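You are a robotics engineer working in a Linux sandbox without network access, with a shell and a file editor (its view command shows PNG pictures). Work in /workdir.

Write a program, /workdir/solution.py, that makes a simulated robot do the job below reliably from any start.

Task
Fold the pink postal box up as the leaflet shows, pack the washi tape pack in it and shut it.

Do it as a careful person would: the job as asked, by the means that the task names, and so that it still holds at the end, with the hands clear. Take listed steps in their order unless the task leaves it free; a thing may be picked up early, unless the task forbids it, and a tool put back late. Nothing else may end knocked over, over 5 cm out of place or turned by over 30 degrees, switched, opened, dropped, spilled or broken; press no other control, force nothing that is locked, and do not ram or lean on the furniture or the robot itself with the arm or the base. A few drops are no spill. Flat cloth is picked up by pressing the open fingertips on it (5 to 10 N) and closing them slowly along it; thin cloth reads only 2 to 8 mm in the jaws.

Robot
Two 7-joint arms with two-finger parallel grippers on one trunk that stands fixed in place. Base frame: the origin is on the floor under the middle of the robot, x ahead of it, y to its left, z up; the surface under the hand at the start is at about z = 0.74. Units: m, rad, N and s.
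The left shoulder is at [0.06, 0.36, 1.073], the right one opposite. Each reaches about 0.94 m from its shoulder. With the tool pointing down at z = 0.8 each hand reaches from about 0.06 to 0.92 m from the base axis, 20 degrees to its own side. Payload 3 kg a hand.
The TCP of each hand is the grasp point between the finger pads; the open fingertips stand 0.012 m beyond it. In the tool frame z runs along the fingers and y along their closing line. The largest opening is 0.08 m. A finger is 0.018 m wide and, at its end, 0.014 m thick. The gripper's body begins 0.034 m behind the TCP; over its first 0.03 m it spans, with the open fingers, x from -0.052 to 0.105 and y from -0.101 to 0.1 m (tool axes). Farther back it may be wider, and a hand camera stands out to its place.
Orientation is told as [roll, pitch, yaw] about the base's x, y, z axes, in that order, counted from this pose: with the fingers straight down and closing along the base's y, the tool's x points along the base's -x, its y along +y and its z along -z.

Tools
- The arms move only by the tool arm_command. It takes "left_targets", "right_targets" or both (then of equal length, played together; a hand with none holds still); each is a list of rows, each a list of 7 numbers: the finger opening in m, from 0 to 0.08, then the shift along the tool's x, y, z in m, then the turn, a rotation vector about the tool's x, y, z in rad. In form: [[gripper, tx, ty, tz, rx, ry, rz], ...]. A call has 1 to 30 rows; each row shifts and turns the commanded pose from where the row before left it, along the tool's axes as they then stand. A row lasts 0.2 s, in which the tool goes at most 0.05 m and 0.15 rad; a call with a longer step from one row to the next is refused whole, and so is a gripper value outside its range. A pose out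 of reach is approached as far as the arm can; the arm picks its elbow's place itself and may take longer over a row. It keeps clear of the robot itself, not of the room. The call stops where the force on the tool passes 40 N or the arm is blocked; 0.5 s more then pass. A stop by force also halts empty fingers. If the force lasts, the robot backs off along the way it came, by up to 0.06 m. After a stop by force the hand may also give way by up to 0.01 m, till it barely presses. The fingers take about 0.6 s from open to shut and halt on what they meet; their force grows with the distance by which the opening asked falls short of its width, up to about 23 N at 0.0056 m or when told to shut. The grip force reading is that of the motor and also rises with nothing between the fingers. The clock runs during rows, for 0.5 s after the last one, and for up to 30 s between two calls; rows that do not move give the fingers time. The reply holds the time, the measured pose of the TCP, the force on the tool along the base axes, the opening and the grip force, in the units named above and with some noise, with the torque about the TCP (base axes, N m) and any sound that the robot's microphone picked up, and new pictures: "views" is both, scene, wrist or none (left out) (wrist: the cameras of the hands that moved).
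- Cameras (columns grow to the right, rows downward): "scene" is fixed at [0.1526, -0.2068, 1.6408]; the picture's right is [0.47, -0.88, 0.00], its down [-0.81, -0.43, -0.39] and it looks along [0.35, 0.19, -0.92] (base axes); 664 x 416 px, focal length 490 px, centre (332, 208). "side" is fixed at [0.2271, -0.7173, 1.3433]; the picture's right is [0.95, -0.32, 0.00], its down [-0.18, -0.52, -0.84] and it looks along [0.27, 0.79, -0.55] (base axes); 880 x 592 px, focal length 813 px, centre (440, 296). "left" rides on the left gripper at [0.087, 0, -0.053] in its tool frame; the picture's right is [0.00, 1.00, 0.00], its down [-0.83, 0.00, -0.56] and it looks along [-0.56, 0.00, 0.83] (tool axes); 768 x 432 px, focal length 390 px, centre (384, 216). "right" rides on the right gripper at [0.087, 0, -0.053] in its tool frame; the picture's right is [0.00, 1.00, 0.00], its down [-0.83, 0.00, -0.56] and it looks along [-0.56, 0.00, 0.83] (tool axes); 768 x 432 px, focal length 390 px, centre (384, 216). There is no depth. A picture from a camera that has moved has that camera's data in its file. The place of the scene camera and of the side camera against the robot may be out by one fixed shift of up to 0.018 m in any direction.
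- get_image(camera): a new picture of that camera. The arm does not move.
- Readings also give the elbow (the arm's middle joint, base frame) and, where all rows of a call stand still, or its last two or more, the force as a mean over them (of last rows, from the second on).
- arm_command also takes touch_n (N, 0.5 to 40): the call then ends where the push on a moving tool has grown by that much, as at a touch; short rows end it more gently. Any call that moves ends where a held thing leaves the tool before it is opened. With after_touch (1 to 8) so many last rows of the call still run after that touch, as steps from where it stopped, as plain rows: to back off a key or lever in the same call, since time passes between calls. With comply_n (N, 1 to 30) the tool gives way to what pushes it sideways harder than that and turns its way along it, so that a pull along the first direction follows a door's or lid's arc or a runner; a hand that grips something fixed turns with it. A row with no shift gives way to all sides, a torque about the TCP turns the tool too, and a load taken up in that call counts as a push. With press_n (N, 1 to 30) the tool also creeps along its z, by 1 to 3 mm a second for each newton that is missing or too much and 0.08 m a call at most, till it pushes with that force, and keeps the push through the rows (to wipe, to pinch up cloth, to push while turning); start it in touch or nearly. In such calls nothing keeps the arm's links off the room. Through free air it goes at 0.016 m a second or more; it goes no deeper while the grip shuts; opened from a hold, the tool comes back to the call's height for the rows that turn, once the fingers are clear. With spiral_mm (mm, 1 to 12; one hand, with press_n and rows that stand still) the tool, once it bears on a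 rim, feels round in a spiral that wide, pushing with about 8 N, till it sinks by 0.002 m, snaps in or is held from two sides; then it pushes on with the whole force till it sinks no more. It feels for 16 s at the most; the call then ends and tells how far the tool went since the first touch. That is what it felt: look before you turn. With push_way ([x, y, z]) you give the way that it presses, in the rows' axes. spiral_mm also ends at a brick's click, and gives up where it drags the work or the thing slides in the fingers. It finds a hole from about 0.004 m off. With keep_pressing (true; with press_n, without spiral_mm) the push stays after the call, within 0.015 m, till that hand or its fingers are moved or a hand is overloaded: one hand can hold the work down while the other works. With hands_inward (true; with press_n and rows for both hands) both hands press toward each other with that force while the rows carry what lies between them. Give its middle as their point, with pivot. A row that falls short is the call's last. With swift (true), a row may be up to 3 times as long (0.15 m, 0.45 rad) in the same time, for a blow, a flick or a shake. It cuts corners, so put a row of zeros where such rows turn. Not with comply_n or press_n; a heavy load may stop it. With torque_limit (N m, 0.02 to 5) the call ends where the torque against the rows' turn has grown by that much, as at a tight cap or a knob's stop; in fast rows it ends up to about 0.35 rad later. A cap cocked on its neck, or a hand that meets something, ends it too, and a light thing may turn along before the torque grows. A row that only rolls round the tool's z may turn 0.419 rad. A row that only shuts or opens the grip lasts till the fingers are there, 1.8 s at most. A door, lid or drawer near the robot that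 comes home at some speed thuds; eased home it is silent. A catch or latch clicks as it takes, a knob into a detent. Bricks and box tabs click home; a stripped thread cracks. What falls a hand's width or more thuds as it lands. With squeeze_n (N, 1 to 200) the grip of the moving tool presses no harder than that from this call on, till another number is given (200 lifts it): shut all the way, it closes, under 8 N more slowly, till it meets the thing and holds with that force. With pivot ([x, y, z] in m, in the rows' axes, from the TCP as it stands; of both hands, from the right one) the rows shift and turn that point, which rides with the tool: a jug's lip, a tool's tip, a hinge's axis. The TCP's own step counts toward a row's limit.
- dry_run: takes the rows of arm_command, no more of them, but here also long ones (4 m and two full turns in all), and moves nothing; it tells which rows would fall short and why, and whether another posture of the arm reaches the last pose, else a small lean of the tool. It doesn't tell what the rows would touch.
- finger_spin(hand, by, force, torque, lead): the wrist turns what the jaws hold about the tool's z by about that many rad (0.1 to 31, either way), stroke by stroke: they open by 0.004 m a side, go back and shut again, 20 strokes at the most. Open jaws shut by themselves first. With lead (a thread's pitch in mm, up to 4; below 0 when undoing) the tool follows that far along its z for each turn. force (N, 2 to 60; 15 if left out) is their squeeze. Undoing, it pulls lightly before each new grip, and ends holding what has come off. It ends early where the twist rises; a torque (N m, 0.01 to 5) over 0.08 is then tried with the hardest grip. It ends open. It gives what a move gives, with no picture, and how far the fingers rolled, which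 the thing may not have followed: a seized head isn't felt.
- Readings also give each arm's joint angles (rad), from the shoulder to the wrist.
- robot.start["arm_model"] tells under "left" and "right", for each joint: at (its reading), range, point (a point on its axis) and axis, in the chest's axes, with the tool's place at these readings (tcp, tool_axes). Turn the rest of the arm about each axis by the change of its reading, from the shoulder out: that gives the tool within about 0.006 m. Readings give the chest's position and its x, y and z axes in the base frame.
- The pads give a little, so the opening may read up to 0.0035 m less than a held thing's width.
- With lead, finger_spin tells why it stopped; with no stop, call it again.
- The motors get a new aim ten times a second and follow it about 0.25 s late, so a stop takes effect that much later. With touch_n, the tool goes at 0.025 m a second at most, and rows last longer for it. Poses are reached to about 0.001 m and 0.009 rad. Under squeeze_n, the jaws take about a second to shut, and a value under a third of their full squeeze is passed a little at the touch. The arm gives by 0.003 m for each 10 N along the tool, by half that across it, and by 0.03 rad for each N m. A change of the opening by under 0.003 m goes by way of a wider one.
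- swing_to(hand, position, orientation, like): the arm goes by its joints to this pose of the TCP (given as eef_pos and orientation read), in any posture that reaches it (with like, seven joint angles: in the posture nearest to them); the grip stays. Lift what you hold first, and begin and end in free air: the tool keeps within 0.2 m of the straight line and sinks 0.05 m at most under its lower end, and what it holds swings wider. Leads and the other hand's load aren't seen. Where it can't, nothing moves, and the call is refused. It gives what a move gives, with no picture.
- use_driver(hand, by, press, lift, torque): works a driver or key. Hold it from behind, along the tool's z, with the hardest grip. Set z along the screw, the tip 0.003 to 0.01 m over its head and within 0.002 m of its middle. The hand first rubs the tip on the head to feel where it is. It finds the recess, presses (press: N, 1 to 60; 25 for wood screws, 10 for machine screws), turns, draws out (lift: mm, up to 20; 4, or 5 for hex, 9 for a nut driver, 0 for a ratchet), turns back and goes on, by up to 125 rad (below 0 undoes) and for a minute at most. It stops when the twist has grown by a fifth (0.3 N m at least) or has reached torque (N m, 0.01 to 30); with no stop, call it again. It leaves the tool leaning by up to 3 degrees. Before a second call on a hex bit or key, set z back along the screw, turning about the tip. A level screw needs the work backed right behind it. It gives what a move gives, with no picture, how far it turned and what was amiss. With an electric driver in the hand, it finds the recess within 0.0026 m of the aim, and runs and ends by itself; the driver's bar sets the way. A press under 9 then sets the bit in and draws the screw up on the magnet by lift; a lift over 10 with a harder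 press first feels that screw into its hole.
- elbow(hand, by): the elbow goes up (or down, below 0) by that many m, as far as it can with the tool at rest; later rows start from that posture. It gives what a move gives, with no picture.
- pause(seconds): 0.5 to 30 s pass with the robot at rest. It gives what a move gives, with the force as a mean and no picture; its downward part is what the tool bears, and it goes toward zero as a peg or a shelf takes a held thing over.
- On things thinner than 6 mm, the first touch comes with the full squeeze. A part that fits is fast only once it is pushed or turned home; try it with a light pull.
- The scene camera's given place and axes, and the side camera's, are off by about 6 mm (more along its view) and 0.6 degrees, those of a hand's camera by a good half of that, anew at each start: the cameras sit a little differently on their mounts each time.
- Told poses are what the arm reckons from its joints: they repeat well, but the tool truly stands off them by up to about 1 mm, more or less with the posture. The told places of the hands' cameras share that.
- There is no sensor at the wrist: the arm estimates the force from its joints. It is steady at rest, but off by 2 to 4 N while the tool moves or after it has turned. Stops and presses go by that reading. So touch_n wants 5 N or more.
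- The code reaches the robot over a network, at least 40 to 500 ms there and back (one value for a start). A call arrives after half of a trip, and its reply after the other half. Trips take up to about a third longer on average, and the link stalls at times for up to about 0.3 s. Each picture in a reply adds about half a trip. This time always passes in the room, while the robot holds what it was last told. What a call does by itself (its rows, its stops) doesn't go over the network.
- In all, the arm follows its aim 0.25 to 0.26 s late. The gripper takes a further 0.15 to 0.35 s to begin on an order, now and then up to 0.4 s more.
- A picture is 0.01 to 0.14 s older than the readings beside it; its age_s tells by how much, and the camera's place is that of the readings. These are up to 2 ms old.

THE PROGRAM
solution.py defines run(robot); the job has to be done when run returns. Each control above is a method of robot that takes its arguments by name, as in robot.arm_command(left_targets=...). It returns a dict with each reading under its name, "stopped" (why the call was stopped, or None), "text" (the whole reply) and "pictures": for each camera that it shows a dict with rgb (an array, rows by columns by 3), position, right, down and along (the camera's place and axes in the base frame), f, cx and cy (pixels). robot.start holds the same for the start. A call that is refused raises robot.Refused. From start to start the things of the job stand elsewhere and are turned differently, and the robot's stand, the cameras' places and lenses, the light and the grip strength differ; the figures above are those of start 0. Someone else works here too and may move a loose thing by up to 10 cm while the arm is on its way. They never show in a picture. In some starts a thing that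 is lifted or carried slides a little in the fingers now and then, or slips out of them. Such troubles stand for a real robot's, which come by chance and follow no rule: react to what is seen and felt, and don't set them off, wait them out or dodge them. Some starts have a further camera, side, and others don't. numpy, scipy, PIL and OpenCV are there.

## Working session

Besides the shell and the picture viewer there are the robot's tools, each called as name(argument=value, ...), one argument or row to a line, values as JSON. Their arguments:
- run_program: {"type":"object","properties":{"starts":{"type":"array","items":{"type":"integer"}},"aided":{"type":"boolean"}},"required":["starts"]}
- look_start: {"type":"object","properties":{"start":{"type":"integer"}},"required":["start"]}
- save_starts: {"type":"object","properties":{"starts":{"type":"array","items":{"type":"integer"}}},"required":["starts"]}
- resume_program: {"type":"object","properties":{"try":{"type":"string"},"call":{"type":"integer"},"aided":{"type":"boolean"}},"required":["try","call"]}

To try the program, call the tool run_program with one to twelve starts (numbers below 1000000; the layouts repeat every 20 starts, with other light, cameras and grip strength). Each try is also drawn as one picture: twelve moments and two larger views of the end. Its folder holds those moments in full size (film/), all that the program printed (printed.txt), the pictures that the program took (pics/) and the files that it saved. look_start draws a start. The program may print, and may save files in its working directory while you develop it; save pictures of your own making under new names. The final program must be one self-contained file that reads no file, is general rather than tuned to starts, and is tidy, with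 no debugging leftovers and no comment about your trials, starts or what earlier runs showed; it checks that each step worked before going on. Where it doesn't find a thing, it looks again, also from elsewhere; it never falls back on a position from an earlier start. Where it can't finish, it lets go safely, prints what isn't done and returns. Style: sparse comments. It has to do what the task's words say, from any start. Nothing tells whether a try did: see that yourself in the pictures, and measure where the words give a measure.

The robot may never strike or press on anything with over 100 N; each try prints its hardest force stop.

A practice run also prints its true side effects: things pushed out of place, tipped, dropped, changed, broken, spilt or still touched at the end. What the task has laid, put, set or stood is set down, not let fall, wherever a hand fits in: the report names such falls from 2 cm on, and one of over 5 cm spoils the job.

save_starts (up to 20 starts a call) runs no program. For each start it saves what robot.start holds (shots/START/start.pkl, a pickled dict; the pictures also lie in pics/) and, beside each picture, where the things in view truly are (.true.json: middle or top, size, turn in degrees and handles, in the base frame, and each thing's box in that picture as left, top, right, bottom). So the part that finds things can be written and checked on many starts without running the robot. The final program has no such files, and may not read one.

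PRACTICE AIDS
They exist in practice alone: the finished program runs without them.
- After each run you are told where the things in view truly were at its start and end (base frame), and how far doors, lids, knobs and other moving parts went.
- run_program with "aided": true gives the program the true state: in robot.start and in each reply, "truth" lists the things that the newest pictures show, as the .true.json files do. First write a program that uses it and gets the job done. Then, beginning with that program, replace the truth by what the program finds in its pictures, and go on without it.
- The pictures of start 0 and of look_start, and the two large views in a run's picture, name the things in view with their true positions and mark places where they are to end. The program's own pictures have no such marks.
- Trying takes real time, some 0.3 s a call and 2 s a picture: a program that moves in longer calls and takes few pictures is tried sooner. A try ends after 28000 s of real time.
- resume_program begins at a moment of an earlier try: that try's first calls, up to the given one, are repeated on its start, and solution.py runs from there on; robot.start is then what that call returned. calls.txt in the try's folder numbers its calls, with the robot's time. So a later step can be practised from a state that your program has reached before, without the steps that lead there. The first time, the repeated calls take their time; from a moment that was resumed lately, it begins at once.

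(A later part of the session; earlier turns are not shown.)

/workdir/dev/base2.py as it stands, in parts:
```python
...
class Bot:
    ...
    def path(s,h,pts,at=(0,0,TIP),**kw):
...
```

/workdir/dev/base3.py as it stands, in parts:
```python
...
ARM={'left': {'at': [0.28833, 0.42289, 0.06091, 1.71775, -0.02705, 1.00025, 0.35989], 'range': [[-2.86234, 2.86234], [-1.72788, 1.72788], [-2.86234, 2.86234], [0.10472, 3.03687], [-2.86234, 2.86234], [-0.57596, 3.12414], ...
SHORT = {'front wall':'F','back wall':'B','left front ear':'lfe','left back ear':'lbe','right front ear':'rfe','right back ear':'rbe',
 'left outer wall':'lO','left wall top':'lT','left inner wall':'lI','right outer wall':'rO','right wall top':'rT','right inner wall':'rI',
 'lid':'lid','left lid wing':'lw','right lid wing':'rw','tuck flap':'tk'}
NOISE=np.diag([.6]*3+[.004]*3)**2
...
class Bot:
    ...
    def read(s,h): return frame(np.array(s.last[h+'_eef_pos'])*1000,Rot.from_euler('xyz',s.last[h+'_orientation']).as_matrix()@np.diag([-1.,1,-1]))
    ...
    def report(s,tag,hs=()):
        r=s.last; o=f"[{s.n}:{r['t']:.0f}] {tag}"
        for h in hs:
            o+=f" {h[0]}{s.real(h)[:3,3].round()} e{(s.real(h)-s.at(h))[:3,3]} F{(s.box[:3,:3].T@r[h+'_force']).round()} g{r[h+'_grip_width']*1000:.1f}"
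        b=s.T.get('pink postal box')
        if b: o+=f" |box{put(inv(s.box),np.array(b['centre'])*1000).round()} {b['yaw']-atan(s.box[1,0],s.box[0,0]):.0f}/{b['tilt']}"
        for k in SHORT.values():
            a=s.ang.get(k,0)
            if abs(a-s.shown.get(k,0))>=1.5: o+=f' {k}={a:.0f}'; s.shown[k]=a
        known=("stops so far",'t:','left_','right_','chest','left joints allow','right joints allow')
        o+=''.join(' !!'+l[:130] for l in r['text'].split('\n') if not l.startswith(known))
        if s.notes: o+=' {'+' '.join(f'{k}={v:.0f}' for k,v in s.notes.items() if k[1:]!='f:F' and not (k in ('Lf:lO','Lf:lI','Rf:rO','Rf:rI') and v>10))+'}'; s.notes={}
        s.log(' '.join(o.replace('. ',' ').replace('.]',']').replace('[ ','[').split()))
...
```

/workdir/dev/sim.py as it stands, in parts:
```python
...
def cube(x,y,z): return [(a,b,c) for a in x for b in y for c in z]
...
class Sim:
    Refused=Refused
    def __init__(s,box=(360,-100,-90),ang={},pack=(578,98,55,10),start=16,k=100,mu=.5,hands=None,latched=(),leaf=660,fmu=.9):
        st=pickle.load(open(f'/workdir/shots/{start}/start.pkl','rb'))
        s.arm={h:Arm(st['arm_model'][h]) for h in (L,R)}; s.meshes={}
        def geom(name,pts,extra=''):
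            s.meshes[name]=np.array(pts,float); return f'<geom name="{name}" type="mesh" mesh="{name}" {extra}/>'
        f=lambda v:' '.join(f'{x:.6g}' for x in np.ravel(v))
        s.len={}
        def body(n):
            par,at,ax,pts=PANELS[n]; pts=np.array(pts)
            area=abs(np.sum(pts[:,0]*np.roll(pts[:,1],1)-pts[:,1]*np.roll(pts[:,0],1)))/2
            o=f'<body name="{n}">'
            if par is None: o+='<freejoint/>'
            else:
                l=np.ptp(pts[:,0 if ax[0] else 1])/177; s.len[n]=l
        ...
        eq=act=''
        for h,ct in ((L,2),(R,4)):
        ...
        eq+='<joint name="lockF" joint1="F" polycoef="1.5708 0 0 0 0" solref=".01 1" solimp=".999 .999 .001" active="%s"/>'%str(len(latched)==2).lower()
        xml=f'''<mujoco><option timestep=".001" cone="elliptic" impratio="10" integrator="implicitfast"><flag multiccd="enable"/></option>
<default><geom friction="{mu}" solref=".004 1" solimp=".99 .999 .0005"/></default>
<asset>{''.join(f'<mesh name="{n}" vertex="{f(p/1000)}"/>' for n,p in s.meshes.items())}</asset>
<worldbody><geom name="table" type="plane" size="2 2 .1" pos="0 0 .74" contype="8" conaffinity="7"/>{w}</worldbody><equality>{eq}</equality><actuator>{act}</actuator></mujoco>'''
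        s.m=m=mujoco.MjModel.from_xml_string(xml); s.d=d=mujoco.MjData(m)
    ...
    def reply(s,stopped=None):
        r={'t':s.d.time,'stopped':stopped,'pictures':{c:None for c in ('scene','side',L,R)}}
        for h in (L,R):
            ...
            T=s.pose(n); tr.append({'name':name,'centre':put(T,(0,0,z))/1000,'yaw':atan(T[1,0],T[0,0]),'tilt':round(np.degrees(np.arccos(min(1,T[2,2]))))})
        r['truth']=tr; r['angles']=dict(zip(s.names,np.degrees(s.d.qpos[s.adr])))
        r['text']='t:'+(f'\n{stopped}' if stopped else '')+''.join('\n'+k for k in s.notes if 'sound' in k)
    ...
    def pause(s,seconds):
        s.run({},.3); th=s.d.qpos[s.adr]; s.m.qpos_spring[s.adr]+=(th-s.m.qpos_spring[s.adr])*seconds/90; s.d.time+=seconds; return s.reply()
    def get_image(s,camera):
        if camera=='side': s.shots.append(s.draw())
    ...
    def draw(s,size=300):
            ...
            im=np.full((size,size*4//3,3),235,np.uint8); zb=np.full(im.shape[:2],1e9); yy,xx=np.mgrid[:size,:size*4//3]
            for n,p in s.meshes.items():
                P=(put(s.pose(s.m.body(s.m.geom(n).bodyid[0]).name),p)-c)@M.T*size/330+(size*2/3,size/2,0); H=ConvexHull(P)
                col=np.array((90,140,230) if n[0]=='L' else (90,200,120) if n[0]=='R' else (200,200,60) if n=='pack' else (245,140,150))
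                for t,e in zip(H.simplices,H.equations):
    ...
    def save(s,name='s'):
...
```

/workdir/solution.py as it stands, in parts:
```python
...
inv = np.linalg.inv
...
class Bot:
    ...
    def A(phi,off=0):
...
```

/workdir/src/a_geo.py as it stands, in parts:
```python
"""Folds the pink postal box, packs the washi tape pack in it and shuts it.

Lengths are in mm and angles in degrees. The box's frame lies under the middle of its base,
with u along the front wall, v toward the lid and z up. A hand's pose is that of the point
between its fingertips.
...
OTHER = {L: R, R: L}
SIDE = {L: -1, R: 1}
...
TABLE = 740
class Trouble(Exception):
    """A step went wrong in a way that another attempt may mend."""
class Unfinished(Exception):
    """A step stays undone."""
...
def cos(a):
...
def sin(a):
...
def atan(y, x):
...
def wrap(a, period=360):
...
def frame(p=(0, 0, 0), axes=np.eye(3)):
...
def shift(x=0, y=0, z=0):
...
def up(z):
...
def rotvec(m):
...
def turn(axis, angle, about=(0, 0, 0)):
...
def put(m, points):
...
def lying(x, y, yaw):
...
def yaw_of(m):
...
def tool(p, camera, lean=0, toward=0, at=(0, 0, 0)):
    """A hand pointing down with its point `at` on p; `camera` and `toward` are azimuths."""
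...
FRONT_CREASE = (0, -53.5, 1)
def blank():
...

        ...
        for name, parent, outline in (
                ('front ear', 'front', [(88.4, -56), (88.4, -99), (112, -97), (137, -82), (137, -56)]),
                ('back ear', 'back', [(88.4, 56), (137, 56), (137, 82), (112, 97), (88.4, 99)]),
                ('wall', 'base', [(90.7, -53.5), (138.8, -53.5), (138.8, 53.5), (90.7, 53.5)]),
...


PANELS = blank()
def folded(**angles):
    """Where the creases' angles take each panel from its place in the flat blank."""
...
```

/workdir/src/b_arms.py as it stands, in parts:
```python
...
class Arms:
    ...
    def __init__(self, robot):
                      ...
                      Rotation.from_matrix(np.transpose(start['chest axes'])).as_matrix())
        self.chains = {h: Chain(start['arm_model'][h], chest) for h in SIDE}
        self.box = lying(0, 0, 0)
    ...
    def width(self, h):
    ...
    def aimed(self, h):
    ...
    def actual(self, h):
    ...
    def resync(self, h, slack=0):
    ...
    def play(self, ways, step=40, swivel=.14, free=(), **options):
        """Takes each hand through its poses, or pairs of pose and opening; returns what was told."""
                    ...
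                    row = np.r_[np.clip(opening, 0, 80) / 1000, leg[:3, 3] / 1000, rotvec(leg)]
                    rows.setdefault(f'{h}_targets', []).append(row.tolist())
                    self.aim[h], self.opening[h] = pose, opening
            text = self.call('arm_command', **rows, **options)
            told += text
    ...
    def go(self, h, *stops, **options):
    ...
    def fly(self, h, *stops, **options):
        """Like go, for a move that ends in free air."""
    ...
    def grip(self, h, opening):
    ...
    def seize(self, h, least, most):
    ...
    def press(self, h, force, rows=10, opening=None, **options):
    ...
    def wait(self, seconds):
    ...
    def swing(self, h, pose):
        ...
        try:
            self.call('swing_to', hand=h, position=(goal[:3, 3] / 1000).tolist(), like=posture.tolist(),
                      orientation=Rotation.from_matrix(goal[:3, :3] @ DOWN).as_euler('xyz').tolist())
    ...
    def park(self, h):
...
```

```bash
cd /workdir; cat > src/d_job.py <<'EOF'
# The job

def flap(name, slope, along):
    """A frame on the crease of a wing or the tuck flap, x along the flat flap, for a lid at that slope."""
    lid = folded(back=84, lid=slope - 84)['lid']
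    if name == 'tuck':
        return lid @ shift(along, 206, 1) @ turn(Z, 90)
    return lid @ shift(82.5 * SIDE[name], 101.4 + along, 1) @ turn(Z, 90 - 90 * SIDE[name])


def hook(crease, length, angle, s, slack=0):
    """One pad under the flap's edge and the other fingertip on its face."""
    lean = 35 - .35 * angle
    gap = (15 * cos(lean + angle) + 1.8) / sin(lean + angle)
    edge = length * cos(angle), 0, length * sin(angle)
    return crease @ tool(edge, -90 * s, lean, 0, (0, s * (gap / 2 - .9), -15)), gap + slack


def poke(crease, angle, s, radius=31):
    """The outer fingertip behind the raised flap."""
    spot = radius * cos(angle) + sin(angle), 0, radius * sin(angle) - cos(angle)
    return crease @ tool(spot, -90 * s, np.interp(angle, [80, 120], [10, 0]), 0, (0, 9 * s, 0)), 18


def on_edge(h, u, v=-53.5, lean=22):
    """A pinch on the front wall from above, leaning toward the hand's own side."""
    return tool((u * SIDE[h], v, 28), 90 - 90 * SIDE[h], lean, 90 - 90 * SIDE[h])


class Job(Eyes):
    def __init__(self, robot):
        super().__init__(robot)
        self.holder = self.grasp = self.resting = None
        self.level = dict.fromkeys(SIDE, 0.)

    def work(self):
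        def within(name, low, high):
            return lambda: low < self.angles[name] < high

        def ears(h):
            return [(f'folding the {h} {end} ear in', lambda end=end: self.fold_ear(h, end),
                     within(f'{h} {end} ear', 68, 130)) for end in ('back', 'front')]

        def side(h):
            return f'locking the {h} side wall', lambda: self.fold_side(h), lambda: h in self.locked

        def wing(h):
            return f'folding the {h} lid wing', lambda: self.fold_wing(h), within(f'{h} wing', 78, 130)

        steps = [
            ('finding the box', self.survey, lambda: self.edge is not None),
            ('moving the pack aside', self.clear_pack, self.pack_is_aside),
            ('folding the front wall', self.fold_front, within('front', 72, 110)),
            ('folding the back wall', self.fold_back, within('back', 70, 110)),
            *ears(R), *ears(L), side(L), side(R), wing(R), wing(L),
            ('packing the washi tape', self.pack_tape, self.pack_is_in),
            ('folding the tuck flap', self.raise_lid, within('lid', -35, 100)),
            ('shutting the lid', self.shut_lid, self.is_shut),
        ]
        for number, (name, do, done) in enumerate(steps):
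            if not self.attempt(name, do, done):
                raise Unfinished(', '.join(step[0] for step in steps[number:]))

    def attempt(self, name, do, done):
        troubled = False
        for _ in range(5):
            try:
                if troubled:
                    self.withdraw()
                    self.review()
                troubled = False
                if not done():
                    do()
                if done():
                    return True
                print(f'{name}: not done yet')
            except Trouble as trouble:
                print(f'{name}: {trouble}')
                troubled = True
        return False

    # Holding the box

    def spot(self, x, nearest, farthest, yaw=-90):
        """A place for the box: near x, within those distances of the table's edge, and clear of its end."""
        y = np.clip(0, self.end - 305, self.end - 270)
        return lying(np.clip(x, self.edge + nearest, self.edge + farthest), y, yaw)

    def hover(self, h, pose, *find):
        """Goes to a pose over the box and looks, until the box is where the hand expects it."""
        for _ in range(4):
            self.swing(h, pose)
            self.look(L, R, find=find)
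            if norm((self.aimed(h) - pose)[:3, 3]) < 15:
                return
        raise Trouble("the box doesn't stay where it is")

    def hold(self, h, grasp, place):
        """Holds the box by a wall at that place, with the other hand looking on."""
        if self.holder != h or not np.allclose(grasp, self.grasp):
            self.release()
            self.view(OTHER[h])
            self.hover(h, up(130) @ grasp)
            self.fly(h, (up(60) @ grasp, 40), up(30) @ grasp, grasp, step=25)
            self.seize(h, .8, 10)
            self.holder, self.grasp, self.resting = h, grasp, self.box @ grasp
        self.carry(place)
        self.view(OTHER[h])
        self.look(OTHER[h])
        if norm((self.aimed(h) - grasp)[:3, 3]) > 12:
            raise Trouble('the box has slid in the fingers')

    def carry(self, place):
        h, way = self.holder, inv(self.box) @ place
        if norm(way[:3, 3]) > 12 or abs(yaw_of(way)) > 4:
            grasp = self.aimed(h)
            self.go(h, up(4) @ grasp, way @ up(4) @ grasp, way @ grasp, step=20, swivel=.08)
            self.box, self.resting = place, place @ grasp

    def release(self):
        h, self.holder = self.holder, None
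        if h:
            self.grip(h, 30)
            self.fly(h, up(110) @ self.aimed(h))

    def withdraw(self):
        """Sets down what is held, lets go and takes both hands up."""
        self.held.clear()
        for h in sorted(SIDE, key=lambda hand: hand == self.holder):
            self.resync(h)
            here = self.aimed(h)
            if h == self.holder:
                if here[2, 3] > 34:
                    self.go(h, inv(self.box) @ self.resting, step=15)
                self.release()
                continue
            if self.opening[h] == 0 and self.width(h) > 30:
                self.go(h, up(10 - here[2, 3]) @ here, step=5, touch_n=10)
            if self.width(h) > .5:
                self.grip(h, max(self.opening[h], self.width(h) + 12))
            if here[2, 3] < 190:
                self.fly(h, self.aimed(h) @ up(-50), step=15)
                self.fly(h, up(max(0, 200 - self.aimed(h)[2, 3])) @ self.aimed(h))

    # The pack

    def lift_pack(self):
        """Takes the pack across its middle with the left hand; returns that grasp."""
        def grasp():
            return inv(self.box) @ tool(self.pack[:3, 3] + 10 * Z, wrap(yaw_of(self.pack) - 105, 180) + 105)

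        self.grip(L, 75)
        for _ in range(4):
            self.swing(L, up(150) @ grasp())
            self.find_pack(L)
            if norm((self.aimed(L) - grasp())[:2, 3]) < 15:
                break
        self.fly(L, up(40) @ grasp(), grasp(), step=30)
        self.seize(L, 36, 50)
        return grasp()

    def set_pack(self, pose):
        self.go(L, pose, step=4)
        self.grip(L, 52)
        self.fly(L, up(150) @ pose)
        self.pack = lying(*(self.box @ pose)[:2, 3], yaw_of(self.box @ pose))
        self.find_pack(L)

    def siding(self):
        y = self.end - 48
        return min(self.edge + 340, 60 + np.sqrt(775 ** 2 - (360 - y) ** 2)), y

    def pack_is_aside(self):
        return norm(self.pack[:2, 3] - self.siding()) < 20 and abs(wrap(yaw_of(self.pack), 180)) < 20

    def clear_pack(self):
        grasp = self.lift_pack()
        goal = inv(self.box) @ tool((*self.siding(), TABLE + 9.5), 180)
        self.fly(L, up(10) @ grasp, up(10) @ goal, step=25)
        self.set_pack(goal)

    def pack_is_in(self):
        corners = put(inv(self.box) @ self.pack, [(u, v, 0) for u in (-62, 62) for v in (-22, 22)])
        return (np.abs(corners[:, :2]) < (88, 56)).all()

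    def pack_tape(self):
        self.find_pack(L)
        x, y = self.box[:2, 3]
        if y > self.pack[1, 3] - 205:
            self.hold(R, on_edge(R, 55), lying(x, self.pack[1, 3] - 230, -90))
        self.release()
        self.view(R)
        grasp = self.lift_pack()
        goal = tool((0, -1, 12), 180)
        self.fly(L, up(10) @ grasp, shift(-200, 0, 8) @ goal, step=25)
        self.look(R)
        self.fly(L, up(52) @ self.aimed(L), up(60) @ goal, up(8) @ goal, step=25)
        self.set_pack(goal)

    # The flat blank

    def slide(self, goal):
        """Cages the flat blank between two fingertips in opposite corners and slides it toward the goal."""
        def pin(h, box, corner, z):
            camera = -160 * SIDE[h]
            c, s = abs(cos(camera - yaw_of(box))), abs(sin(camera - yaw_of(box)))
            spot = np.multiply(corner, (141 + 8.6 * c + 13 * s, 56 + 8.6 * s + 13 * c))
            return inv(self.box) @ tool(put(box, (*spot, z)), camera)

        def stage(t, angle):
            middle = put(self.box, 30 * Y) + (put(goal, 30 * Y) - put(self.box, 30 * Y)) * min(1, 1.5 * t)
            return lying(*middle[:2], yaw_of(self.box) + angle * t) @ shift(0, -30)

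        wanted, choices = wrap(yaw_of(goal) - yaw_of(self.box)), []
        for corner in np.array([(-1, 1), (-1, -1), (1, 1), (1, -1)]):
            bearing = wrap(yaw_of(self.box) + atan(*corner[::-1] * (67, 152)) - 90)
            if abs(bearing) < 85:
                angle = np.clip(bearing + wanted, -85, 85) - bearing
                choices.append((abs(angle) - .1 * corner.prod() * wanted, angle, {L: corner, R: -corner}))
        _, angle, corners = max(choices, key=lambda choice: choice[0])
        for h in SIDE:
            self.grip(h, 0)
        self.swing(R, pin(R, self.box, corners[R], 140))
        self.hover(L, pin(L, self.box, corners[L], 140))
        self.play({h: [pin(h, self.box, corners[h], z) for z in (30, 5)] for h in SIDE}, step=25, free=SIDE)
        for h in SIDE:
            self.feel_table(h)
        height = {h: self.level[h] + .6 for h in SIDE}
        legs = int(np.ceil((1.5 * norm((goal - self.box)[:3, 3]) + 3 * abs(angle)) / 45))
        for leg in range(legs + 1):
            stages = [stage(max(0, leg - part) / legs, angle) for part in (.67, .33, 0)]
            self.play({h: [pin(h, box, corners[h], height[h]) for box in stages] for h in SIDE}, step=8, free=SIDE)
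            for h in SIDE:
                height[h] += .5 * np.clip(self.level[h] + .6 - self.actual(h)[2, 3], -1, 1)
        self.box = stage(1, angle)
        self.play({h: [up(z) @ self.aimed(h) for z in (8, 190)] for h in SIDE}, free=SIDE)

    def feel_table(self, h):
        above = self.aimed(h)
        self.go(h, up(-4 - above[2, 3]) @ above, step=1, touch_n=7)
        height = self.actual(h)[2, 3]
        if abs(height) < 1.3:
            self.level[h] = height
        self.fly(h, up(2.5 - above[2, 3]) @ above)

    def bring_to_edge(self):
        """Slides the blank until its front wall overhangs the table, so that a finger gets under it."""
        for _ in range(7):
            self.view(L, R)
            self.look(L, R)
            goal = self.spot(0, 76, 76)
            overhang = self.edge - put(self.box, (-40, -100.5, 0))[0]
            askew = abs(wrap(yaw_of(self.box) + 90))
            if 14 < overhang - askew / 2 < 34 and askew < 10 and abs((self.box - goal)[1, 3]) < 40:
                return
            self.slide(goal if askew < 55 else lying(self.edge + 145, self.end - 305, -90))
        raise Trouble("the blank doesn't come to the table's edge")

    # Folding: every crease is taken well past square, as the card springs back

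    def fold_front(self):
        def finger(angle, radius):
            toe = -40, -53.5 - radius * cos(angle), .7 + radius * sin(angle)
            return tool(toe, 90, np.interp(angle, [0, 60], [25, 30]), -90, 8.7 * X)

        if self.angles['front'] < 20:
            self.bring_to_edge()
        thumb = tool((10, 38, 2), -90, 38, 90, -8.7 * X)
        self.grip(R, 80)
        self.hover(R, up(130) @ thumb)
        self.fly(R, up(25) @ thumb, up(3) @ thumb)
        self.press(R, 16, 5, push_way=(-self.aim[R][2, :3]).tolist(), keep_pressing=True)
        self.look(L)
        if norm((self.aimed(R) - thumb)[:3, 3]) > 10:
            raise Trouble('the blank has moved')
        start = finger(-10 if self.angles['front'] < 20 else 12, 54)
        self.grip(L, 30)
        self.swing(L, shift(-90, 0, 150) @ start)
        self.fly(L, up(50) @ start, shift(0, -4, 16) @ start, start, step=20)
        if self.angles['front'] < 20:
            self.go(L, *[finger(*at) for at in ((-10, 45), (-7, 41.5), (-1, 39.5), (6, 39), (13, 39))], step=3)
        self.go(L, *[finger(angle, 38) for angle in (*range(22, 143, 10), 147, 147, 147)], step=8)
        self.wait(10)
        self.fly(L, *[finger(angle, 38) for angle in range(132, 50, -15)], shift(-10, -10, 50) @ finger(57, 38),
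                 shift(-130, 0, 110) @ finger(57, 38))
        self.fly(R, up(130) @ self.aimed(R))
        self.view(L, R)
        self.look(L, R, find=['front'])

    def fold_back(self):
        """The left hand lifts the blank by its front wall; the right takes a wing and pleats the back wall up."""
        def fork(p, slope, outward, dip, gap):
            return frame(p) @ turn(X, slope) @ turn(Z, -outward) @ turn(X, dip - 90) @ tool(
                (0, 0, 0), 0, at=(0, 1 - gap / 2, 0))

        def wing(height, slope, back=0, lid=0):
            return put(up(height) @ turn(X, slope, FRONT_CREASE) @ folded(back=back, lid=lid)['lid'], (102, 166, 1))

        def pleat(backs, most=90):
            ways = {L: [], R: []}
            for back in backs:
                height = np.interp(back, [20, 60], [20, 0])
                slope = np.interp(back, [4, 10, 40, 65], [18, 17, 7, 0])
                lid = min(most, np.interp(back, [4, 10, 20, 40, 65, 90, 110, 160], [6, 22, 28, 28, 8, -28, -55, -117]))
                ways[L].append(up(height) @ turn(X, np.interp(back, [60, 110], [0, 12]), FRONT_CREASE) @ grasp)
                ways[R].append(fork(wing(height, slope, back, lid), slope + back + lid, 25, 0, 2))
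            self.play(ways)

        self.hold(L, on_edge(L, -18, lean=11), self.spot(370, 80, 140, -92))
        grasp, sag = self.aimed(L), -21.4
        v = wing(110, sag)[1]
        self.swing(R, fork((140, v, 170), -15, 90, 54, 70))
        self.play({L: [up(110) @ turn(X, sag / 2, FRONT_CREASE) @ grasp],
                   R: [(fork((140, v, 60), -15, 90, 54, 70), 70)]}, free=[R])
        self.go(R, *[fork((u, v, 13), -15, 90, 54, 70) for u in (135, 108)], step=10)
        parts = np.linspace(0, 1, 13)[1:]
        self.play({L: [up(110 - 90 * t) @ turn(X, sag / 2 * (1 - t), FRONT_CREASE) @ grasp for t in parts],
                   R: [fork(wing(110 - 90 * t, sag + (18 - sag) * t, 4 * t, 6 * t) - 18 * (1 - t) * Z,
                            43 * t - 15, 90 - 65 * t, 54 - 50 * t, 70) for t in parts]})
        self.go(R, *[(fork(wing(20, 18, 4, 6), 28, 25, 0, gap), gap) for gap in (55, 40, 25, 12, 5)], step=8)
        self.seize(R, .6, 5)
        pleat([7, *range(10, 111, 10), *np.linspace(120, 158, 6)])
        self.wait(30)
        pleat(np.linspace(150, 90, 7), -55)
        self.go(L, grasp)
        self.grip(R, 50)
        self.fly(R, shift(60) @ self.aimed(R), shift(60, 0, 80) @ self.aimed(R))
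        self.angles.update({'back': 84, 'lid': -60, 'left back ear': -12, 'right back ear': -12})
        self.view(R)
        self.look(R, find=['back', 'lid'])

    def hold_for(self, h, turned):
        yaw = -90 + SIDE[h] * np.clip(turned - SIDE[h] * self.spot(0, 0, 0)[1, 3] / 7, 0, 22)
        self.hold(OTHER[h], on_edge(OTHER[h], 55), self.spot(430, 105, 190, yaw))

    def fold_ear(self, h, end):
        s, e, name = SIDE[h], 1 if end == 'back' else -1, f'{h} {end} ear'

        def finger(angle, off=0):
            normal = np.array([s * sin(angle), e * cos(angle), 0])
            lean = s * (27 - angle / 30), 5 + 3 * normal[1] if e > 0 else 6 * normal[1]
            spot = s * (88.4 + 33 * cos(angle)), e * (54 - 33 * sin(angle)), 14 + angle / 50
            return tool(spot + normal * (np.abs(normal) @ (12, 8.6, 0) + 1 + off), -90, norm(lean), atan(*lean[::-1]))

        self.hold_for(h, 12)
        start = finger(0, 19 + 6 * e)
        self.swing(h, up(90) @ start @ up(-70))
        self.fly(h, (start @ up(-70), 0))
        self.go(h, start, *[finger(angle) for angle in (*range(0, 90, 15), *np.linspace(90, 152, 6))])
        self.wait(3)
        self.fly(h, *[finger(angle) for angle in np.linspace(132, 60, 5)], finger(60) @ up(-70),
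                 up(70) @ finger(60) @ up(-70))
        self.angles[name] = 87
        self.view(h)
        self.look(h, find=[name])

    def fold_side(self, h):
        s, holder = SIDE[h], OTHER[h]

        def finger(u, z, lean, gap=0, depth=13):
            return tool((s * u, -15, z), -90, lean, 90 - 90 * s, (0, s * (gap / 2 + depth), 0)), gap

        def under(roll):
            u, z = 279 * cos(roll) - 188, 279 * sin(roll)
            return finger(u + np.sqrt(97 ** 2 - (54 - z) ** 2) - 7.5, 26, 32)

        def rolled(roll):
            return turn(Y, -s * roll, (-188 * s, 0, 0)) @ grasp

        self.hold_for(h, 12)
        grasp = self.aimed(holder)
        self.swing(h, finger(215, 170, 33)[0])
        # Tilting the box lets the finger under the wall, which then rides up on it.
        self.play({holder: [rolled(8)], h: [finger(215, 70, 33)]}, free=[h])
        self.go(h, finger(205, 24, 32), finger(179, 24, 32), step=12)
        self.play({holder: [rolled(roll) for roll in range(7, -1, -1)], h: [under(roll) for roll in range(7, -1, -1)]})
        self.go(h, *[finger(83.2 + 97 * cos(a), 97 * sin(a) - 28, 32) for a in range(38, 75, 6)])
        self.go(h, finger(103, 71, 29), finger(97, 77, 25), finger(91, 82, 21))
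        self.go(h, *[finger(88 - 40 * sin(a), 52 + 34 * cos(a), 20 - a / 10) for a in range(10, 61, 10)])
        # The fingers straddle the doubled wall, squeeze it and press its tabs home.
        self.go(h, *[finger(62, z, 13, gap, 0) for z, gap in ((66, 10), (65, 25), (65, 40), *[(64, 54)] * 3)])
        self.go(h, *[finger(62, z, lean, gap, 0) for z, lean, gap in (
            (58, 13, 54), (53, 13, 54), (51, 13, 48), (49, 13, 42), (48, 12, 36), (47, 12, 36), (36, 9, 36),
            (19, 0, 36), (12, 0, 36))], step=6)
        heard = self.go(h, *[finger(92.5 - gap, 12, 0, gap, 0) for gap in (30, 24, 18, 13, 7.3, 7.3, 7.3)])
        for _ in range(3):
            heard += self.go(h, finger(85, 7, 0, 7.3, 0)) + self.press(h, 29, keep_pressing=True)
            if 'click' not in heard:
                heard += self.press(h, 29, 8, opening=0)
            if 'click' in heard:
                break
            self.grip(h, 12)
            heard += self.go(h, finger(80, 8, 0, 12, 0), *[finger(85, 8, 0, 7.3, 0)] * 3)
        self.grip(h, 20)
        self.fly(h, finger(78, 90, 0, 20, 0), finger(130, 160, 0, 20, 0))
        parts = [f'{h} {part}' for part in ('wall', 'rim', 'lining')]
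        self.angles.update(dict.fromkeys(parts, 90))
        if 'click' in heard:
            self.locked.add(h)
        self.view(h)
        self.look(h, find=[] if h in self.locked else parts)

    def fold_wing(self, h):
        def crease(angle=0, low=85, high=130):
            return flap(h, np.interp(angle, [low, high], [12, -19]), 60)

        s = SIDE[h]
        self.hold_for(h, 12)
        start, opening = hook(crease(), 44, 0, s, 40)
        self.swing(h, up(110) @ start)
        self.fly(h, (up(70) @ start, opening))
        self.go(h, start, *[hook(crease(), 39.5, 0, s, slack) for slack in (40, 25, 12, 4)], step=20)
        self.go(h, *[hook(crease(), 39.5, angle, s) for angle in np.linspace(0, 66, 8)])
        self.go(h, *[poke(crease(angle), angle, s, 19 + angle / 10) for angle in np.linspace(80, 110, 4)])
        self.go(h, *[poke(crease(angle), angle, s) for angle in np.linspace(120, 162, 6)])
        self.wait(5)
        self.go(h, *[poke(crease(angle, 105, 140), angle, s) for angle in np.linspace(150, 80, 6)])
        self.fly(h, up(60) @ self.aimed(h), shift(40 * s, 0, 100) @ self.aimed(h))
        self.angles.update({f'{h} wing': 95, 'lid': -70})
        self.view(h)
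        self.look(h, find=[f'{h} wing', 'lid'])

    def raise_lid(self):
        """Folds the tuck flap and pulls the lid upright by it."""
        def behind(slope, tuck, lean):
            past = slope + tuck - lean > 180
            spot = put(folded(back=83, lid=slope - 83, tuck=tuck)['tuck'], (20, 238 - 13 * past, 0))
            return tool(spot, 0, lean, -90, (0, -9 - 13 * past, 0))

        def pull(slopes):
            self.go(R, *[behind(slope, np.interp(slope, [20, 50, 140], [125, 110, 106]),
                                np.interp(slope, [70, 140], [0, 20])) for slope in slopes])

        yaw = np.interp(self.edge, [350, 510], [-87, -138])
        self.hold(L, tool((-88.3, -30, 28), -90, 10, -90), self.spot(400, 110, 150, yaw))
        crease = flap('tuck', 12, 20)
        start, opening = hook(crease, 46, 0, 1, 40)
        self.swing(R, up(110) @ start)
        self.fly(R, (up(70) @ start, opening))
        self.go(R, start, *[hook(crease, 42, 0, 1, slack) for slack in (40, 25, 12, 4)], step=20)
        self.go(R, *[hook(flap('tuck', 12 + angle / 8, 20), 42, angle, 1) for angle in np.linspace(0, 66, 8)])
        self.go(R, *[poke(flap('tuck', 20, 20), angle, 1, min(32, 21 + angle / 10)) for angle in np.linspace(80, 125, 6)])
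        pull(range(30, 71, 10))
        self.holder = None
        self.grip(L, 24)
        self.fly(L, *[shift(u, 0, z) @ self.aimed(L) for u, z in ((0, 30), (-60, 40), (-150, 60), (-150, 150))])
        pull((80, 90, 100, 108))
        self.wait(5)
        self.fly(R, behind(95, 90, 5), behind(85, 70, 0), up(40) @ behind(80, 60, 0), shift(130, 0, 60) @ behind(80, 60, 0))
        self.angles.update(lid=2, tuck=63)
        self.view(L, R)
        self.look(L, R, find=['lid', 'tuck'])

    def shut_lid(self):
        def astride(slope, tuck, radius, gap, lean):
            spot = put(folded(back=90, lid=slope - 90, tuck=tuck)['tuck'], (0, 206 + radius, 0))
            return tool(spot, 0, lean, -90, (0, gap / 2, 0)) @ flip, gap

        def pinch(tuck, slope=92):
            lean = np.interp(tuck, [120, 170], [30, 0])
            gap = 27 * sin(tuck) / cos(lean) + np.interp(tuck, [60, 100, 175], [20, 4, 2])
            return astride(slope, tuck, 27, gap, slope - 90 - lean)

        def guide(slope, tuck=114, gap=27):
            return astride(slope, tuck, 17, gap, max(-52, slope + tuck - 255))

        def on_lid(slope, lean, gap):
            spot = put(folded(back=90, lid=slope - 90)['lid'], (0, 101.4 + radius, 0))
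            return tool(spot, 0, lean, -90, (0, -gap / 2, 0)) @ flip, gap

        h = L if norm(put(self.box, 215 * Y)[:2] - self.chains[L].points[0, :2]) < 790 else R
        flip = turn(Z, 180 * (h == L))
        self.park(OTHER[h])
        self.grip(h, 44)
        self.look(h, find=['lid', 'tuck'])
        slope, tuck = self.angles['back'] + self.angles['lid'], self.angles['tuck']
        start = pinch(tuck - 25, slope)
        self.swing(h, up(110) @ start[0])
        self.fly(h, start)
        self.go(h, *[pinch(tuck + (110 - tuck) * t, slope + (92 - slope) * t) for t in np.linspace(0, 1, 7)])
        self.go(h, *[pinch(angle) for angle in (*np.linspace(118, 160, 7), 160)])
        self.wait(3)
        self.go(h, *[pinch(angle) for angle in (*np.linspace(160, 115, 5), 100)])
        # Held a little past square, the flap comes down behind the front wall.
        self.go(h, guide(92, 100, 36), *[guide(angle) for angle in range(98, 135, 7)])
        self.go(h, *[guide(angle) for angle in (140, 146, 151, 155, 159, 163, 166)])
        radius = norm(put(self.aimed(h) @ flip, (0, -13.5, 0))[1:] - (53.5, 49))
        self.go(h, on_lid(167, 20, 33), on_lid(168, 14, 39), on_lid(169, 8, 55), on_lid(170, 5, 55))
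        self.go(h, *[on_lid(angle, 3, 55) for angle in (174, 177, 180, 182)])
        self.go(h, *[on_lid(182, -4, gap) for gap in (40, 25, 10, 0)])
        self.press(h, 14)
        self.fly(h, up(10) @ self.aimed(h), up(130) @ self.aimed(h))
        self.angles.update(back=90, lid=90, tuck=95)
        self.view(L, R)
        self.wait(3)
        self.look(L, R, find=['lid'])

    def is_shut(self):
        return self.angles['back'] + self.angles['lid'] > 176


def run(robot):
    job = Job(robot)
    try:
        job.work()
        print('The box is folded, packed and shut.')
    except Unfinished as rest:
        try:
            job.withdraw()
        except Trouble as trouble:
            print(f'letting go: {trouble}')
        print(f'Not done: {rest}.')
EOF
cat > src/c_stub.py <<'EOF'
class Eyes(Arms):
    def __init__(self, robot):
        super().__init__(robot)
        self.angles = dict.fromkeys(PANELS, 0.)
        self.locked = set()
        self.edge = self.end = self.pack = None

    def around(self, h, azimuth, centre, radius=200, height=215):
        x, y, z = put(self.box, centre)
        pose = inv(self.box) @ tool((x + radius * cos(azimuth), y + radius * sin(azimuth), z + height), azimuth)
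        way = inv(self.aimed(h)) @ pose
        if norm(way[:3, 3]) > 30 or norm(rotvec(way)) > .2:
            self.swing(h, pose)

    def view(self, *hands):
        askew = wrap(yaw_of(self.box) + 90)
        for h in hands:
            self.around(h, askew * (abs(askew) < 55) - 90 * SIDE[h], 30 * Y)

    def look(self, *hands, find=()):
        self.snap(hands, find)
        b = self.T['pink postal box']
        self.box = lying(b['centre'][0] * 1000, b['centre'][1] * 1000, b['yaw'])
        self.angles.update(self.true)

    def find_pack(self, *hands):
        self.snap(hands, ['pack'])
        b = self.T['washi tape pack']
        self.pack = lying(b['centre'][0] * 1000, b['centre'][1] * 1000, b['yaw'])

    def review(self):
        self.view(L, R)
        self.look(L, R)

    def survey(self):
        for h in SIDE:
            self.park(h)
        self.look()
        self.find_pack()
        for azimuth in (50, 140):
            for h in SIDE:
                self.around(h, -azimuth * SIDE[h], 60 * Y, 190, 235)
            self.look(L, R)
        self.park(R)
        x, y = np.array(self.T['letter rack']['centre'][:2]) * 1000
        self.edge, self.end = x - 200, y + 675


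EOF
cat > dev/wrap.py <<'EOF'


# ---- development wrapper
import json, pickle, sys, time
LONG = {'front wall': 'front', 'back wall': 'back', 'tuck flap': 'tuck', 'lid': 'lid'}
for _s in SIDE:
    LONG.update({f'{_s} front ear': f'{_s} front ear', f'{_s} back ear': f'{_s} back ear', f'{_s} outer wall': f'{_s} wall', f'{_s} wall top': f'{_s} rim', f'{_s} inner wall': f'{_s} lining', f'{_s} lid wing': f'{_s} wing'})
def short(n): return n if ' ' not in n else n[0] + {'wall': 'O', 'rim': 'T', 'lining': 'I', 'wing': 'w', 'front ear': 'fe', 'back ear': 'be'}[n.split(' ', 1)[1]]
def fm(v, d=0): return '[' + ' '.join(f'{x + 0:.{d}f}' for x in np.round(v, d)) + ']'
class Tap:
    def __init__(s, robot, dev): s._r = robot; s._d = dev; s.start = robot.start; s.Refused = robot.Refused
    def __getattr__(s, k):
        def f(**kw):
            r = getattr(s._r, k)(**kw); s._d.saw(k, kw, r); return r
        return f
class Dev(Job):
    def __init__(s, robot):
        s.T = {}; s.true = {}; s.shown = {}; s.n = 0; s.looks = []; s.logf = open('log.txt', 'w'); s.peak = {}
        tap = Tap(robot, s); s.note(robot.start)
        if 'arm_model' not in robot.start:
            tap.start = dict(robot.pause(seconds=.5), arm_model=ARM)
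        super().__init__(tap)
    def log(s, *a): print(*a, file=s.logf, flush=True)
    def note(s, r):
        for t in r.get('truth') or []:
            s.T[t['name']] = t
            k = LONG.get(t['name'][16:])
            if k: s.true[k] = t['now']
    def saw(s, k, kw, r):
        s.n += 1; s.note(r)
        if k == 'get_image': return
        f = sys._getframe(3)
        while f.f_code.co_name in ('call', 'play', 'go', 'fly', 'grip', 'seize', 'press', 'wait', 'swing', 'park', 'around'): f = f.f_back
        s.reply = r
        o = f"  {s.n}:{r['t']:.0f} {f.f_code.co_name}+{f.f_lineno - f.f_code.co_firstlineno}" + ('' if k == 'arm_command' else ' ' + k)
        for h in SIDE:
            if h + '_targets' in kw or (k == 'pause'):
                o += f" {h[0]}{fm(s.actual(h)[:3, 3])} e{fm((s.actual(h) - s.aimed(h))[:3, 3], 1)} F{fm(s.box[:3, :3].T @ r[h + '_force'])} g{s.width(h):.1f}"
        b = s.T.get('pink postal box')
        if b: o += f" |{fm(put(inv(s.box), np.array(b['centre']) * 1000))} {wrap(b['yaw'] - yaw_of(s.box)):.0f}/{b['tilt']}"
        for n, a in s.true.items():
            if abs(a - s.shown.get(n, 0)) >= 2: o += f' {short(n)}={a:.0f}'; s.shown[n] = a
        known = ("stops so far", 't:', 'left_', 'right_', 'chest', 'left joints allow', 'right joints allow')
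        o += ''.join(' !!' + l[:110] for l in r['text'].split('\n') if not l.startswith(known) and (k != 'swing_to' or r['stopped']))
        notes = {a: b for a, b in r.get('notes', {}).items() if a[1] != 'f' or a.endswith('table') or b > 25}
        if notes: o += ' {' + ' '.join(f'{a}={b:.0f}' for a, b in notes.items()) + '}'
        s.log(o)
    def snap(s, hands, find):
        shots = {}
        for c in ('scene', *hands):
            shots[c] = s.robot.get_image(camera=c)['pictures'][c]
            if shots[c]: shots[c] = dict(shots[c], n=s.n)
        s.looks.append(dict(n=s.n, shots={c: p and {k: v for k, v in p.items() if k != 'rgb'} for c, p in shots.items()}, find=list(find), box=s.box, angles=dict(s.angles), pack=s.pack, T=dict(s.T), true=dict(s.true), locked=set(s.locked), step=getattr(s, 'step', ''),
                            reply={k: v for k, v in s.reply.items() if k not in ('pictures', 'truth')}))
        pickle.dump(s.looks, open('looks.pkl', 'wb'))
        return shots
    def attempt(s, name, do, done):
        if FIRST and not name.startswith(FIRST[0]): return True
        FIRST.clear(); s.step = name
        s.log('STEP', name, s.n, repr(dict(box=[round(float(x), 1) for x in (*s.box[:2, 3], yaw_of(s.box))], edge=s.edge and round(s.edge), end=s.end and round(s.end), holder=s.holder, locked=s.locked)))
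        pickle.dump({k: v for k, v in vars(s).items() if k in KEEP}, open(f'state{s.n}.pkl', 'wb'))
        def did():
            try: do()
            except Trouble as e:
                s.log('TROUBLE', str(e)[:150])
                if 'side' in s.robot.start.get('pictures', {}) or 1:
                    try: s.robot.get_image(camera='side')
                    except Exception: pass
                if HALT: raise SystemExit
                raise
        ok = super().attempt(name, did, done)
        if LAST and name.startswith(LAST): raise SystemExit
        return ok
KEEP = ('box', 'angles', 'pack', 'locked', 'edge', 'end', 'holder', 'grasp', 'resting', 'level', 'aim', 'doubt', 'held', 'opening', 'mounts', 'true', 'T', 'n')
_Job = Job
def run(robot):
    job = Dev(robot)
    if STATE: vars(job).update(pickle.loads(STATE))
    try: job.work(); job.log('DONE')
    except SystemExit: pass
    except Unfinished as e:
        job.log('UNFINISHED', str(e)[:60])
        try: job.withdraw()
        except Trouble: pass
EOF
cat > dev/build.py <<'EOF'
"""python dev/build.py [final] [stub] [halt] [last=NAME] [from=RUNDIR:N:NAME]"""
import sys,os,re
os.chdir('/workdir'); A=dict((a.split('=',1)+[1])[:2] for a in sys.argv[1:])
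s=''.join(open('src/'+f).read() for f in ('a_geo.py','b_arms.py','c_stub.py' if 'stub' in A else 'c_eyes.py','d_job.py'))
if 'final' not in A:
    first,state=[],None
    if 'from' in A:
        d,n,name=A['from'].split(':'); first=[name]; state=open(f'runs/{d}/state{n}.pkl','rb').read()
    s+=open('dev/wrap.py').read()+re.search(r'ARM=.*\n',open('dev/base3.py').read())[0]+f"FIRST={first!r}; STATE={state!r}; LAST={A.get('last')!r}; HALT={'halt' in A}\n"
    if 'extra' in A: s+=open('dev/'+A['extra']+'.py').read()
open('solution.py','w').write(s); compile(s,'solution.py','exec')
EOF
python - <<'EOF'
s=open('/workdir/dev/sim.py').read()
s=s.replace("leaf=660,fmu=.9)","leaf=660,fmu=.9,xf=275,yl=175)")
s=s.replace('''<geom name="table" type="plane" size="2 2 .1" pos="0 0 .74" contype="8" conaffinity="7"/>''','{fixed}')
s=s.replace("        xml=f'''","""        s.xf=xf; s.yl=yl; c='contype="8" conaffinity="7"'
        fixed=f'<geom name="table" type="box" size=".31 .6 .02" pos="{xf/1000+.31} {yl/1000-.6} .72" {c}/>'+geom('PLATE',cube((-100,150),(-500,500),(700,740)),c)+geom('PEGS',cube((xf+120,xf+280),(yl-703,yl-647),(740,760))+cube((xf+137,xf+263),(yl-683,yl-667),(788,)),c)+geom('SIGN',cube((xf+408,xf+601),(yl-510,yl-70),(740,))+cube((xf+601,),(yl-510,yl-70),(1005,)),c)
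        xml=f'''""")
s=s.replace("r['truth']=tr; r['angles']","""LN=dict(F='front wall',B='back wall',lid='lid',tk='tuck flap',**{q[0]+a:q+' '+b for q in (L,R) for a,b in dict(fe='front ear',be='back ear',O='outer wall',T='wall top',I='inner wall',w='lid wing').items()})
        tr+=[{'name':'pink postal box '+LN[n],'now':a} for n,a in zip(s.names,np.degrees(s.d.qpos[s.adr]))]+[{'name':'letter rack','centre':[(s.xf+200)/1000,(s.yl-675)/1000]}]
        r['chest position']=[0,0,1.0728]; r['chest axes']=np.eye(3); r['arm_model']=s.model
        r['truth']=tr; r['angles']""")
s=s.replace("s.meshes={}\n","s.meshes={}; s.model=st['arm_model']\n")
s=s.replace("            for n,p in s.meshes.items():\n                P=","            for n,p in s.meshes.items():\n                if n in ('PLATE','SIGN'): continue\n                P=")
open('/workdir/dev/sim.py','w').write(s)
EOF
cat > dev/t2.py <<'EOF'
import os,sys,time; sys.path[:0]=['/workdir','/workdir/dev']
from sim import *
import solution
LAY={0:(399,-103,-75,577,136,153,275,225),1:(486,-123,-97,450,88,9,325,125),3:(494,-13,102,733,68,-172,325,125),5:(348,-98,-78,541,52,-25,225,125),7:(362,55,-87,508,138,-86,225,225),8:(379,-90,-134,532,106,148,225,195),11:(471,-323,-41,499,-21,53,325,75),14:(446,14,-112,532,226,-5,325,275),16:(359,-101,-94,578,98,55,275,175),18:(684,-105,162,702,75,-124,525,175)}
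n=int(sys.argv[1]); a=LAY[n]; os.makedirs(f'/tmp/w{n}',exist_ok=True); os.chdir(f'/tmp/w{n}')
s=Sim(box=a[:3],pack=(*a[3:6],12),xf=a[6],yl=a[7],start=n,k=140,fmu=.7)
t=time.time(); solution.run(s); s.save(); print(time.time()-t)
EOF
python dev/build.py stub halt; python dev/t2.py 16; grep -v "swing_to |.*[0-9]$" /tmp/w16/log.txt | cut -c1-190
```

```text
16.58251976966858
STEP finding the box 0 {'box': [0.0, 0.0, 0.0], 'edge': None, 'end': None, 'holder': None, 'locked': set()}
  11:12 survey+7 r[132 -77 235] e[0.0 0.0 0.0] F[0 0 0] g80.0 |[0 0 1] -0/0 {RJOINT4=0}
STEP moving the pack aside 15 {'box': [359.0, -101.0, -94.0], 'edge': 275, 'end': 175, 'holder': None, 'locked': set()}
  16:15 lift_pack+5 l[-112 -94 235] e[0.0 0.0 0.0] F[0 0 0] g75.0 |[0 0 1] -0/0
  20:18 lift_pack+11 l[-214 205 10] e[0.0 0.0 0.0] F[0 0 0] g75.0 |[0 0 1] -0/0
  21:19 lift_pack+12 l[-214 205 10] e[0.0 0.0 0.0] F[0 0 0] g44.0 |[0 0 1] -0/0
  22:23 clear_pack+3 l[-245 239 19] e[0.0 0.0 -0.1] F[0 0 0] g44.0 |[0 0 1] -0/0
  23:24 set_pack+1 l[-245 239 10] e[0.0 0.0 0.5] F[0 0 2] g44.0 |[0 0 1] -0/0
  24:25 set_pack+2 l[-245 239 10] e[0.0 0.0 0.0] F[0 0 0] g52.0 |[0 0 1] -0/0
  25:26 set_pack+3 l[-245 239 160] e[0.0 0.0 0.0] F[0 0 0] g52.0 |[0 0 1] -0/0
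STEP folding the front wall 27 {'box': [359.0, -101.0, -94.0], 'edge': 275, 'end': 175, 'holder': None, 'locked': set()}
  33:31 slide+20 l[-200 30 215] e[0.0 0.0 0.0] F[0 0 0] g-1.1 |[0 0 1] 0/0
  34:32 slide+20 r[200 30 215] e[0.0 0.0 0.0] F[0 0 0] g-1.1 |[0 0 1] 0/0
  35:34 slide+21 r[156 -69 140] e[0.0 0.0 0.0] F[0 0 0] g-1.1 |[0 0 1] 0/0 {RJOINT4=0 RREACH=9 RJOINT2=0}
  40:37 slide+23 l[-156 68 5] e[0.0 0.0 0.0] F[0 0 0] g-1.1 r[156 -69 5] e[0.0 0.0 0.0] F[0 0 0] g-1.1 |[0 0 1] 0/0 {RREACH=11 RJOINT4=0}
  41:39 feel_table+2 l[-156 68 0] e[0.0 0.0 4.0] F[0 0 0] g-1.1 |[0 0 1] 0/0 !!stopped left: touch {Lf:table=1}
  42:40 feel_table+6 l[-156 68 2] e[0.0 0.0 0.0] F[0 0 0] g-1.1 |[0 0 1] 0/0
  43:41 feel_table+2 r[156 -69 0] e[0.0 0.0 4.0] F[0 0 0] g-1.1 |[0 0 1] 0/0 !!stopped right: touch {RJOINT4=0 Rf:table=2}
  44:42 feel_table+6 r[156 -69 2] e[0.0 0.0 0.0] F[0 0 0] g-1.1 |[0 0 1] 0/0 {RJOINT4=0}
  45:43 slide+30 l[-156 68 1] e[0.0 0.0 0.0] F[0 0 0] g-1.1 r[156 -69 1] e[0.0 0.0 0.0] F[0 0 0] g-1.1 |[0 0 1] 0/0 {RJOINT4=0}
  46:44 slide+30 l[-166 49 1] e[0.0 0.0 0.0] F[0 0 0] g-1.1 r[155 -66 1] e[0.0 0.0 0.0] F[0 0 0] g-1.1 |[-1 -6 1] 3/0 {RJOINT4=0}
  47:46 slide+34 l[-156 69 191] e[0.0 0.0 0.0] F[0 0 0] g-1.1 r[156 -69 191] e[0.0 0.0 0.0] F[0 0 0] g-1.1 |[5 2 1] -1/0 {RJOINT4=0 RREACH=9 RJOINT2=0}
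  53:50 fold_front+8 r[194 33 215] e[0.0 0.0 0.0] F[0 0 0] g80.0 |[0 0 1] 0/0
  58:53 fold_front+10 r[10 31 10] e[0.0 0.0 0.0] F[0 0 0] g80.0 |[0 0 1] 0/0
  59:55 fold_front+11 r[10 31 7] e[0.0 0.0 -3.3] F[0 0 15] g80.0 |[0 0 1] -0/0
  62:56 fold_front+16 l[-205 23 215] e[0.0 0.0 0.0] F[0 0 0] g30.0 |[0 0 1] 0/0
  64:60 fold_front+18 l[-40 -115 -12] e[0.0 0.0 0.0] F[0 0 0] g30.0 |[0 0 1] 0/0
  65:62 fold_front+20 l[-40 -101 6] e[-0.2 -1.7 -0.1] F[-1 -8 0] g29.9 |[0 1 1] -0/0 front=20
  66:66 fold_front+21 l[-40 -30 19] e[0.0 -0.4 1.6] F[0 -2 7] g30.0 |[0 1 1] -0/0 front=145 lfe=-3 rfe=-3
  67:76 fold_front+22 pause l[-40 -30 19] e[0.0 -0.4 1.7] F[0 -2 7] g30.0 r[10 32 7] e[0.1 0.9 0.0] F[0 4 15] g80.0 |[0 1 1] -0/0
  68:79 fold_front+23 l[-170 -82 138] e[0.0 0.0 0.0] F[0 0 0] g30.0 |[0 1 1] -0/0 front=89 lfe=-1 rfe=-1 {LJOINT4=0}
  69:80 fold_front+25 r[10 31 134] e[0.0 0.2 -3.4] F[0 0 0] g80.0 |[0 1 1] -0/0
STEP folding the back wall 74 {'box': [354.1, -99.8, -91.5], 'edge': 275, 'end': 175, 'holder': None, 'locked': set()}
  79:87 hold+6 l[18 -54 28] e[0.0 0.0 0.0] F[0 0 0] g40.0 |[0 0 1] -0/0
  80:88 hold+7 l[18 -54 28] e[0.0 0.0 0.0] F[0 0 0] g1.7 |[0 0 1] 0/0
  81:89 carry+4 l[12 -38 28] e[0.0 0.0 0.0] F[0 0 0] g1.7 |[-5 16 1] -0/0
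  85:92 fold_back+23 l[18 -49 137] e[0.0 0.0 -0.1] F[0 0 0] g1.7 r[112 156 79] e[0.0 0.0 0.0] F[0 0 0] g70.0 |[0 -4 91] 0/22 front=79
  86:94 fold_back+25 r[81 156 32] e[0.1 0.0 0.0] F[2 1 -1] g70.0 |[0 -4 91] 0/22
  87:97 fold_back+27 l[18 -54 48] e[0.0 -0.1 -0.1] F[0 0 0] g1.7 r[101 132 131] e[0.0 0.1 0.0] F[0 0 0] g70.0 |[0 -3 38] -0/19 front=109 back=4 lid=3
  88:98 fold_back+30 r[102 149 104] e[0.0 0.1 -0.1] F[0 1 0] g5.0 |[1 -3 38] -0/18
  89:99 fold_back+31 r[102 149 104] e[0.0 -0.1 -0.1] F[-1 -4 -1] g1.4 |[1 -2 36] -0/17 front=107 back=6 lid=5 rw=-2
  90:104 pleat+8 l[18 -60 27] e[-0.2 -0.5 -0.3] F[-1 -4 0] g1.7 r[102 57 67] e[0.4 1.1 3.9] F[1 5 18] g1.9 |[-1 -1 2] -0/0 front=78 back=148 lid=-106 rw=-0 lbe=-8 rbe=-8 {Rf:rw=34}
  91:134 fold_back+33 pause l[18 -60 27] e[-0.2 -0.5 -0.3] F[-2 -4 0] g1.7 r[102 57 67] e[0.4 1.0 3.8] F[1 4 17] g1.9 |[-1 -1 2] -0/0
  92:136 pleat+8 l[18 -57 28] e[0.2 0.4 0.0] F[1 2 0] g1.7 r[102 106 86] e[-0.2 -0.4 -0.1] F[-1 -2 0] g1.6 |[-1 0 3] -0/1 front=83 back=87 lid=-53 lbe=-3 rbe=-3
  93:137 fold_back+35 l[18 -53 28] e[0.2 0.4 0.0] F[2 2 0] g1.7 |[-1 0 3] -0/1 front=90
  94:138 fold_back+36 r[102 106 86] e[0.0 0.0 0.0] F[0 0 0] g50.0 |[-1 0 2] -0/0 back=97 lid=-72
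  95:139 fold_back+37 r[162 106 166] e[0.0 0.0 0.0] F[0 0 0] g50.0 |[-1 0 1] -0/0
STEP folding the right back ear in 98 {'box': [370.0, -94.1, -92.0], 'edge': 275, 'end': 175, 'holder': 'left', 'locked': set()}
  99:142 release+3 l[19 -53 28] e[0.0 0.0 0.0] F[0 0 0] g30.0 |[0 0 1] 0/0 front=88
  100:143 release+4 l[19 -53 138] e[0.0 0.0 0.0] F[0 0 0] g30.0 |[0 0 1] 0/0
  105:146 hold+6 l[-55 -54 28] e[0.0 0.0 0.0] F[0 0 0] g40.0 |[0 0 1] -0/0
  106:147 hold+7 l[-55 -54 28] e[0.0 0.0 0.0] F[0 0 0] g1.7 |[0 0 1] 0/0
  107:149 carry+4 l[-30 -11 28] e[0.0 0.0 0.0] F[0 0 0] g1.7 |[-1 60 1] 24/0 lid=-75
  112:154 fold_ear+12 r[153 98 76] e[0.0 0.0 0.0] F[0 0 0] g-1.1 |[0 0 1] 0/0
  113:156 fold_ear+13 r[110 23 25] e[44.0 -2.8 7.6] F[0 1 10] g-1.2 |[-14 -2 1] 0/0 back=143 lid=-97 rw=5 rbe=1 !!stopped right: force limit {Lf:F=34 Rf:rw=28 RBODY:rw=8 Rf:rbe=66 LBODY:lw=1
TROUBLE stopped right: force limit
```

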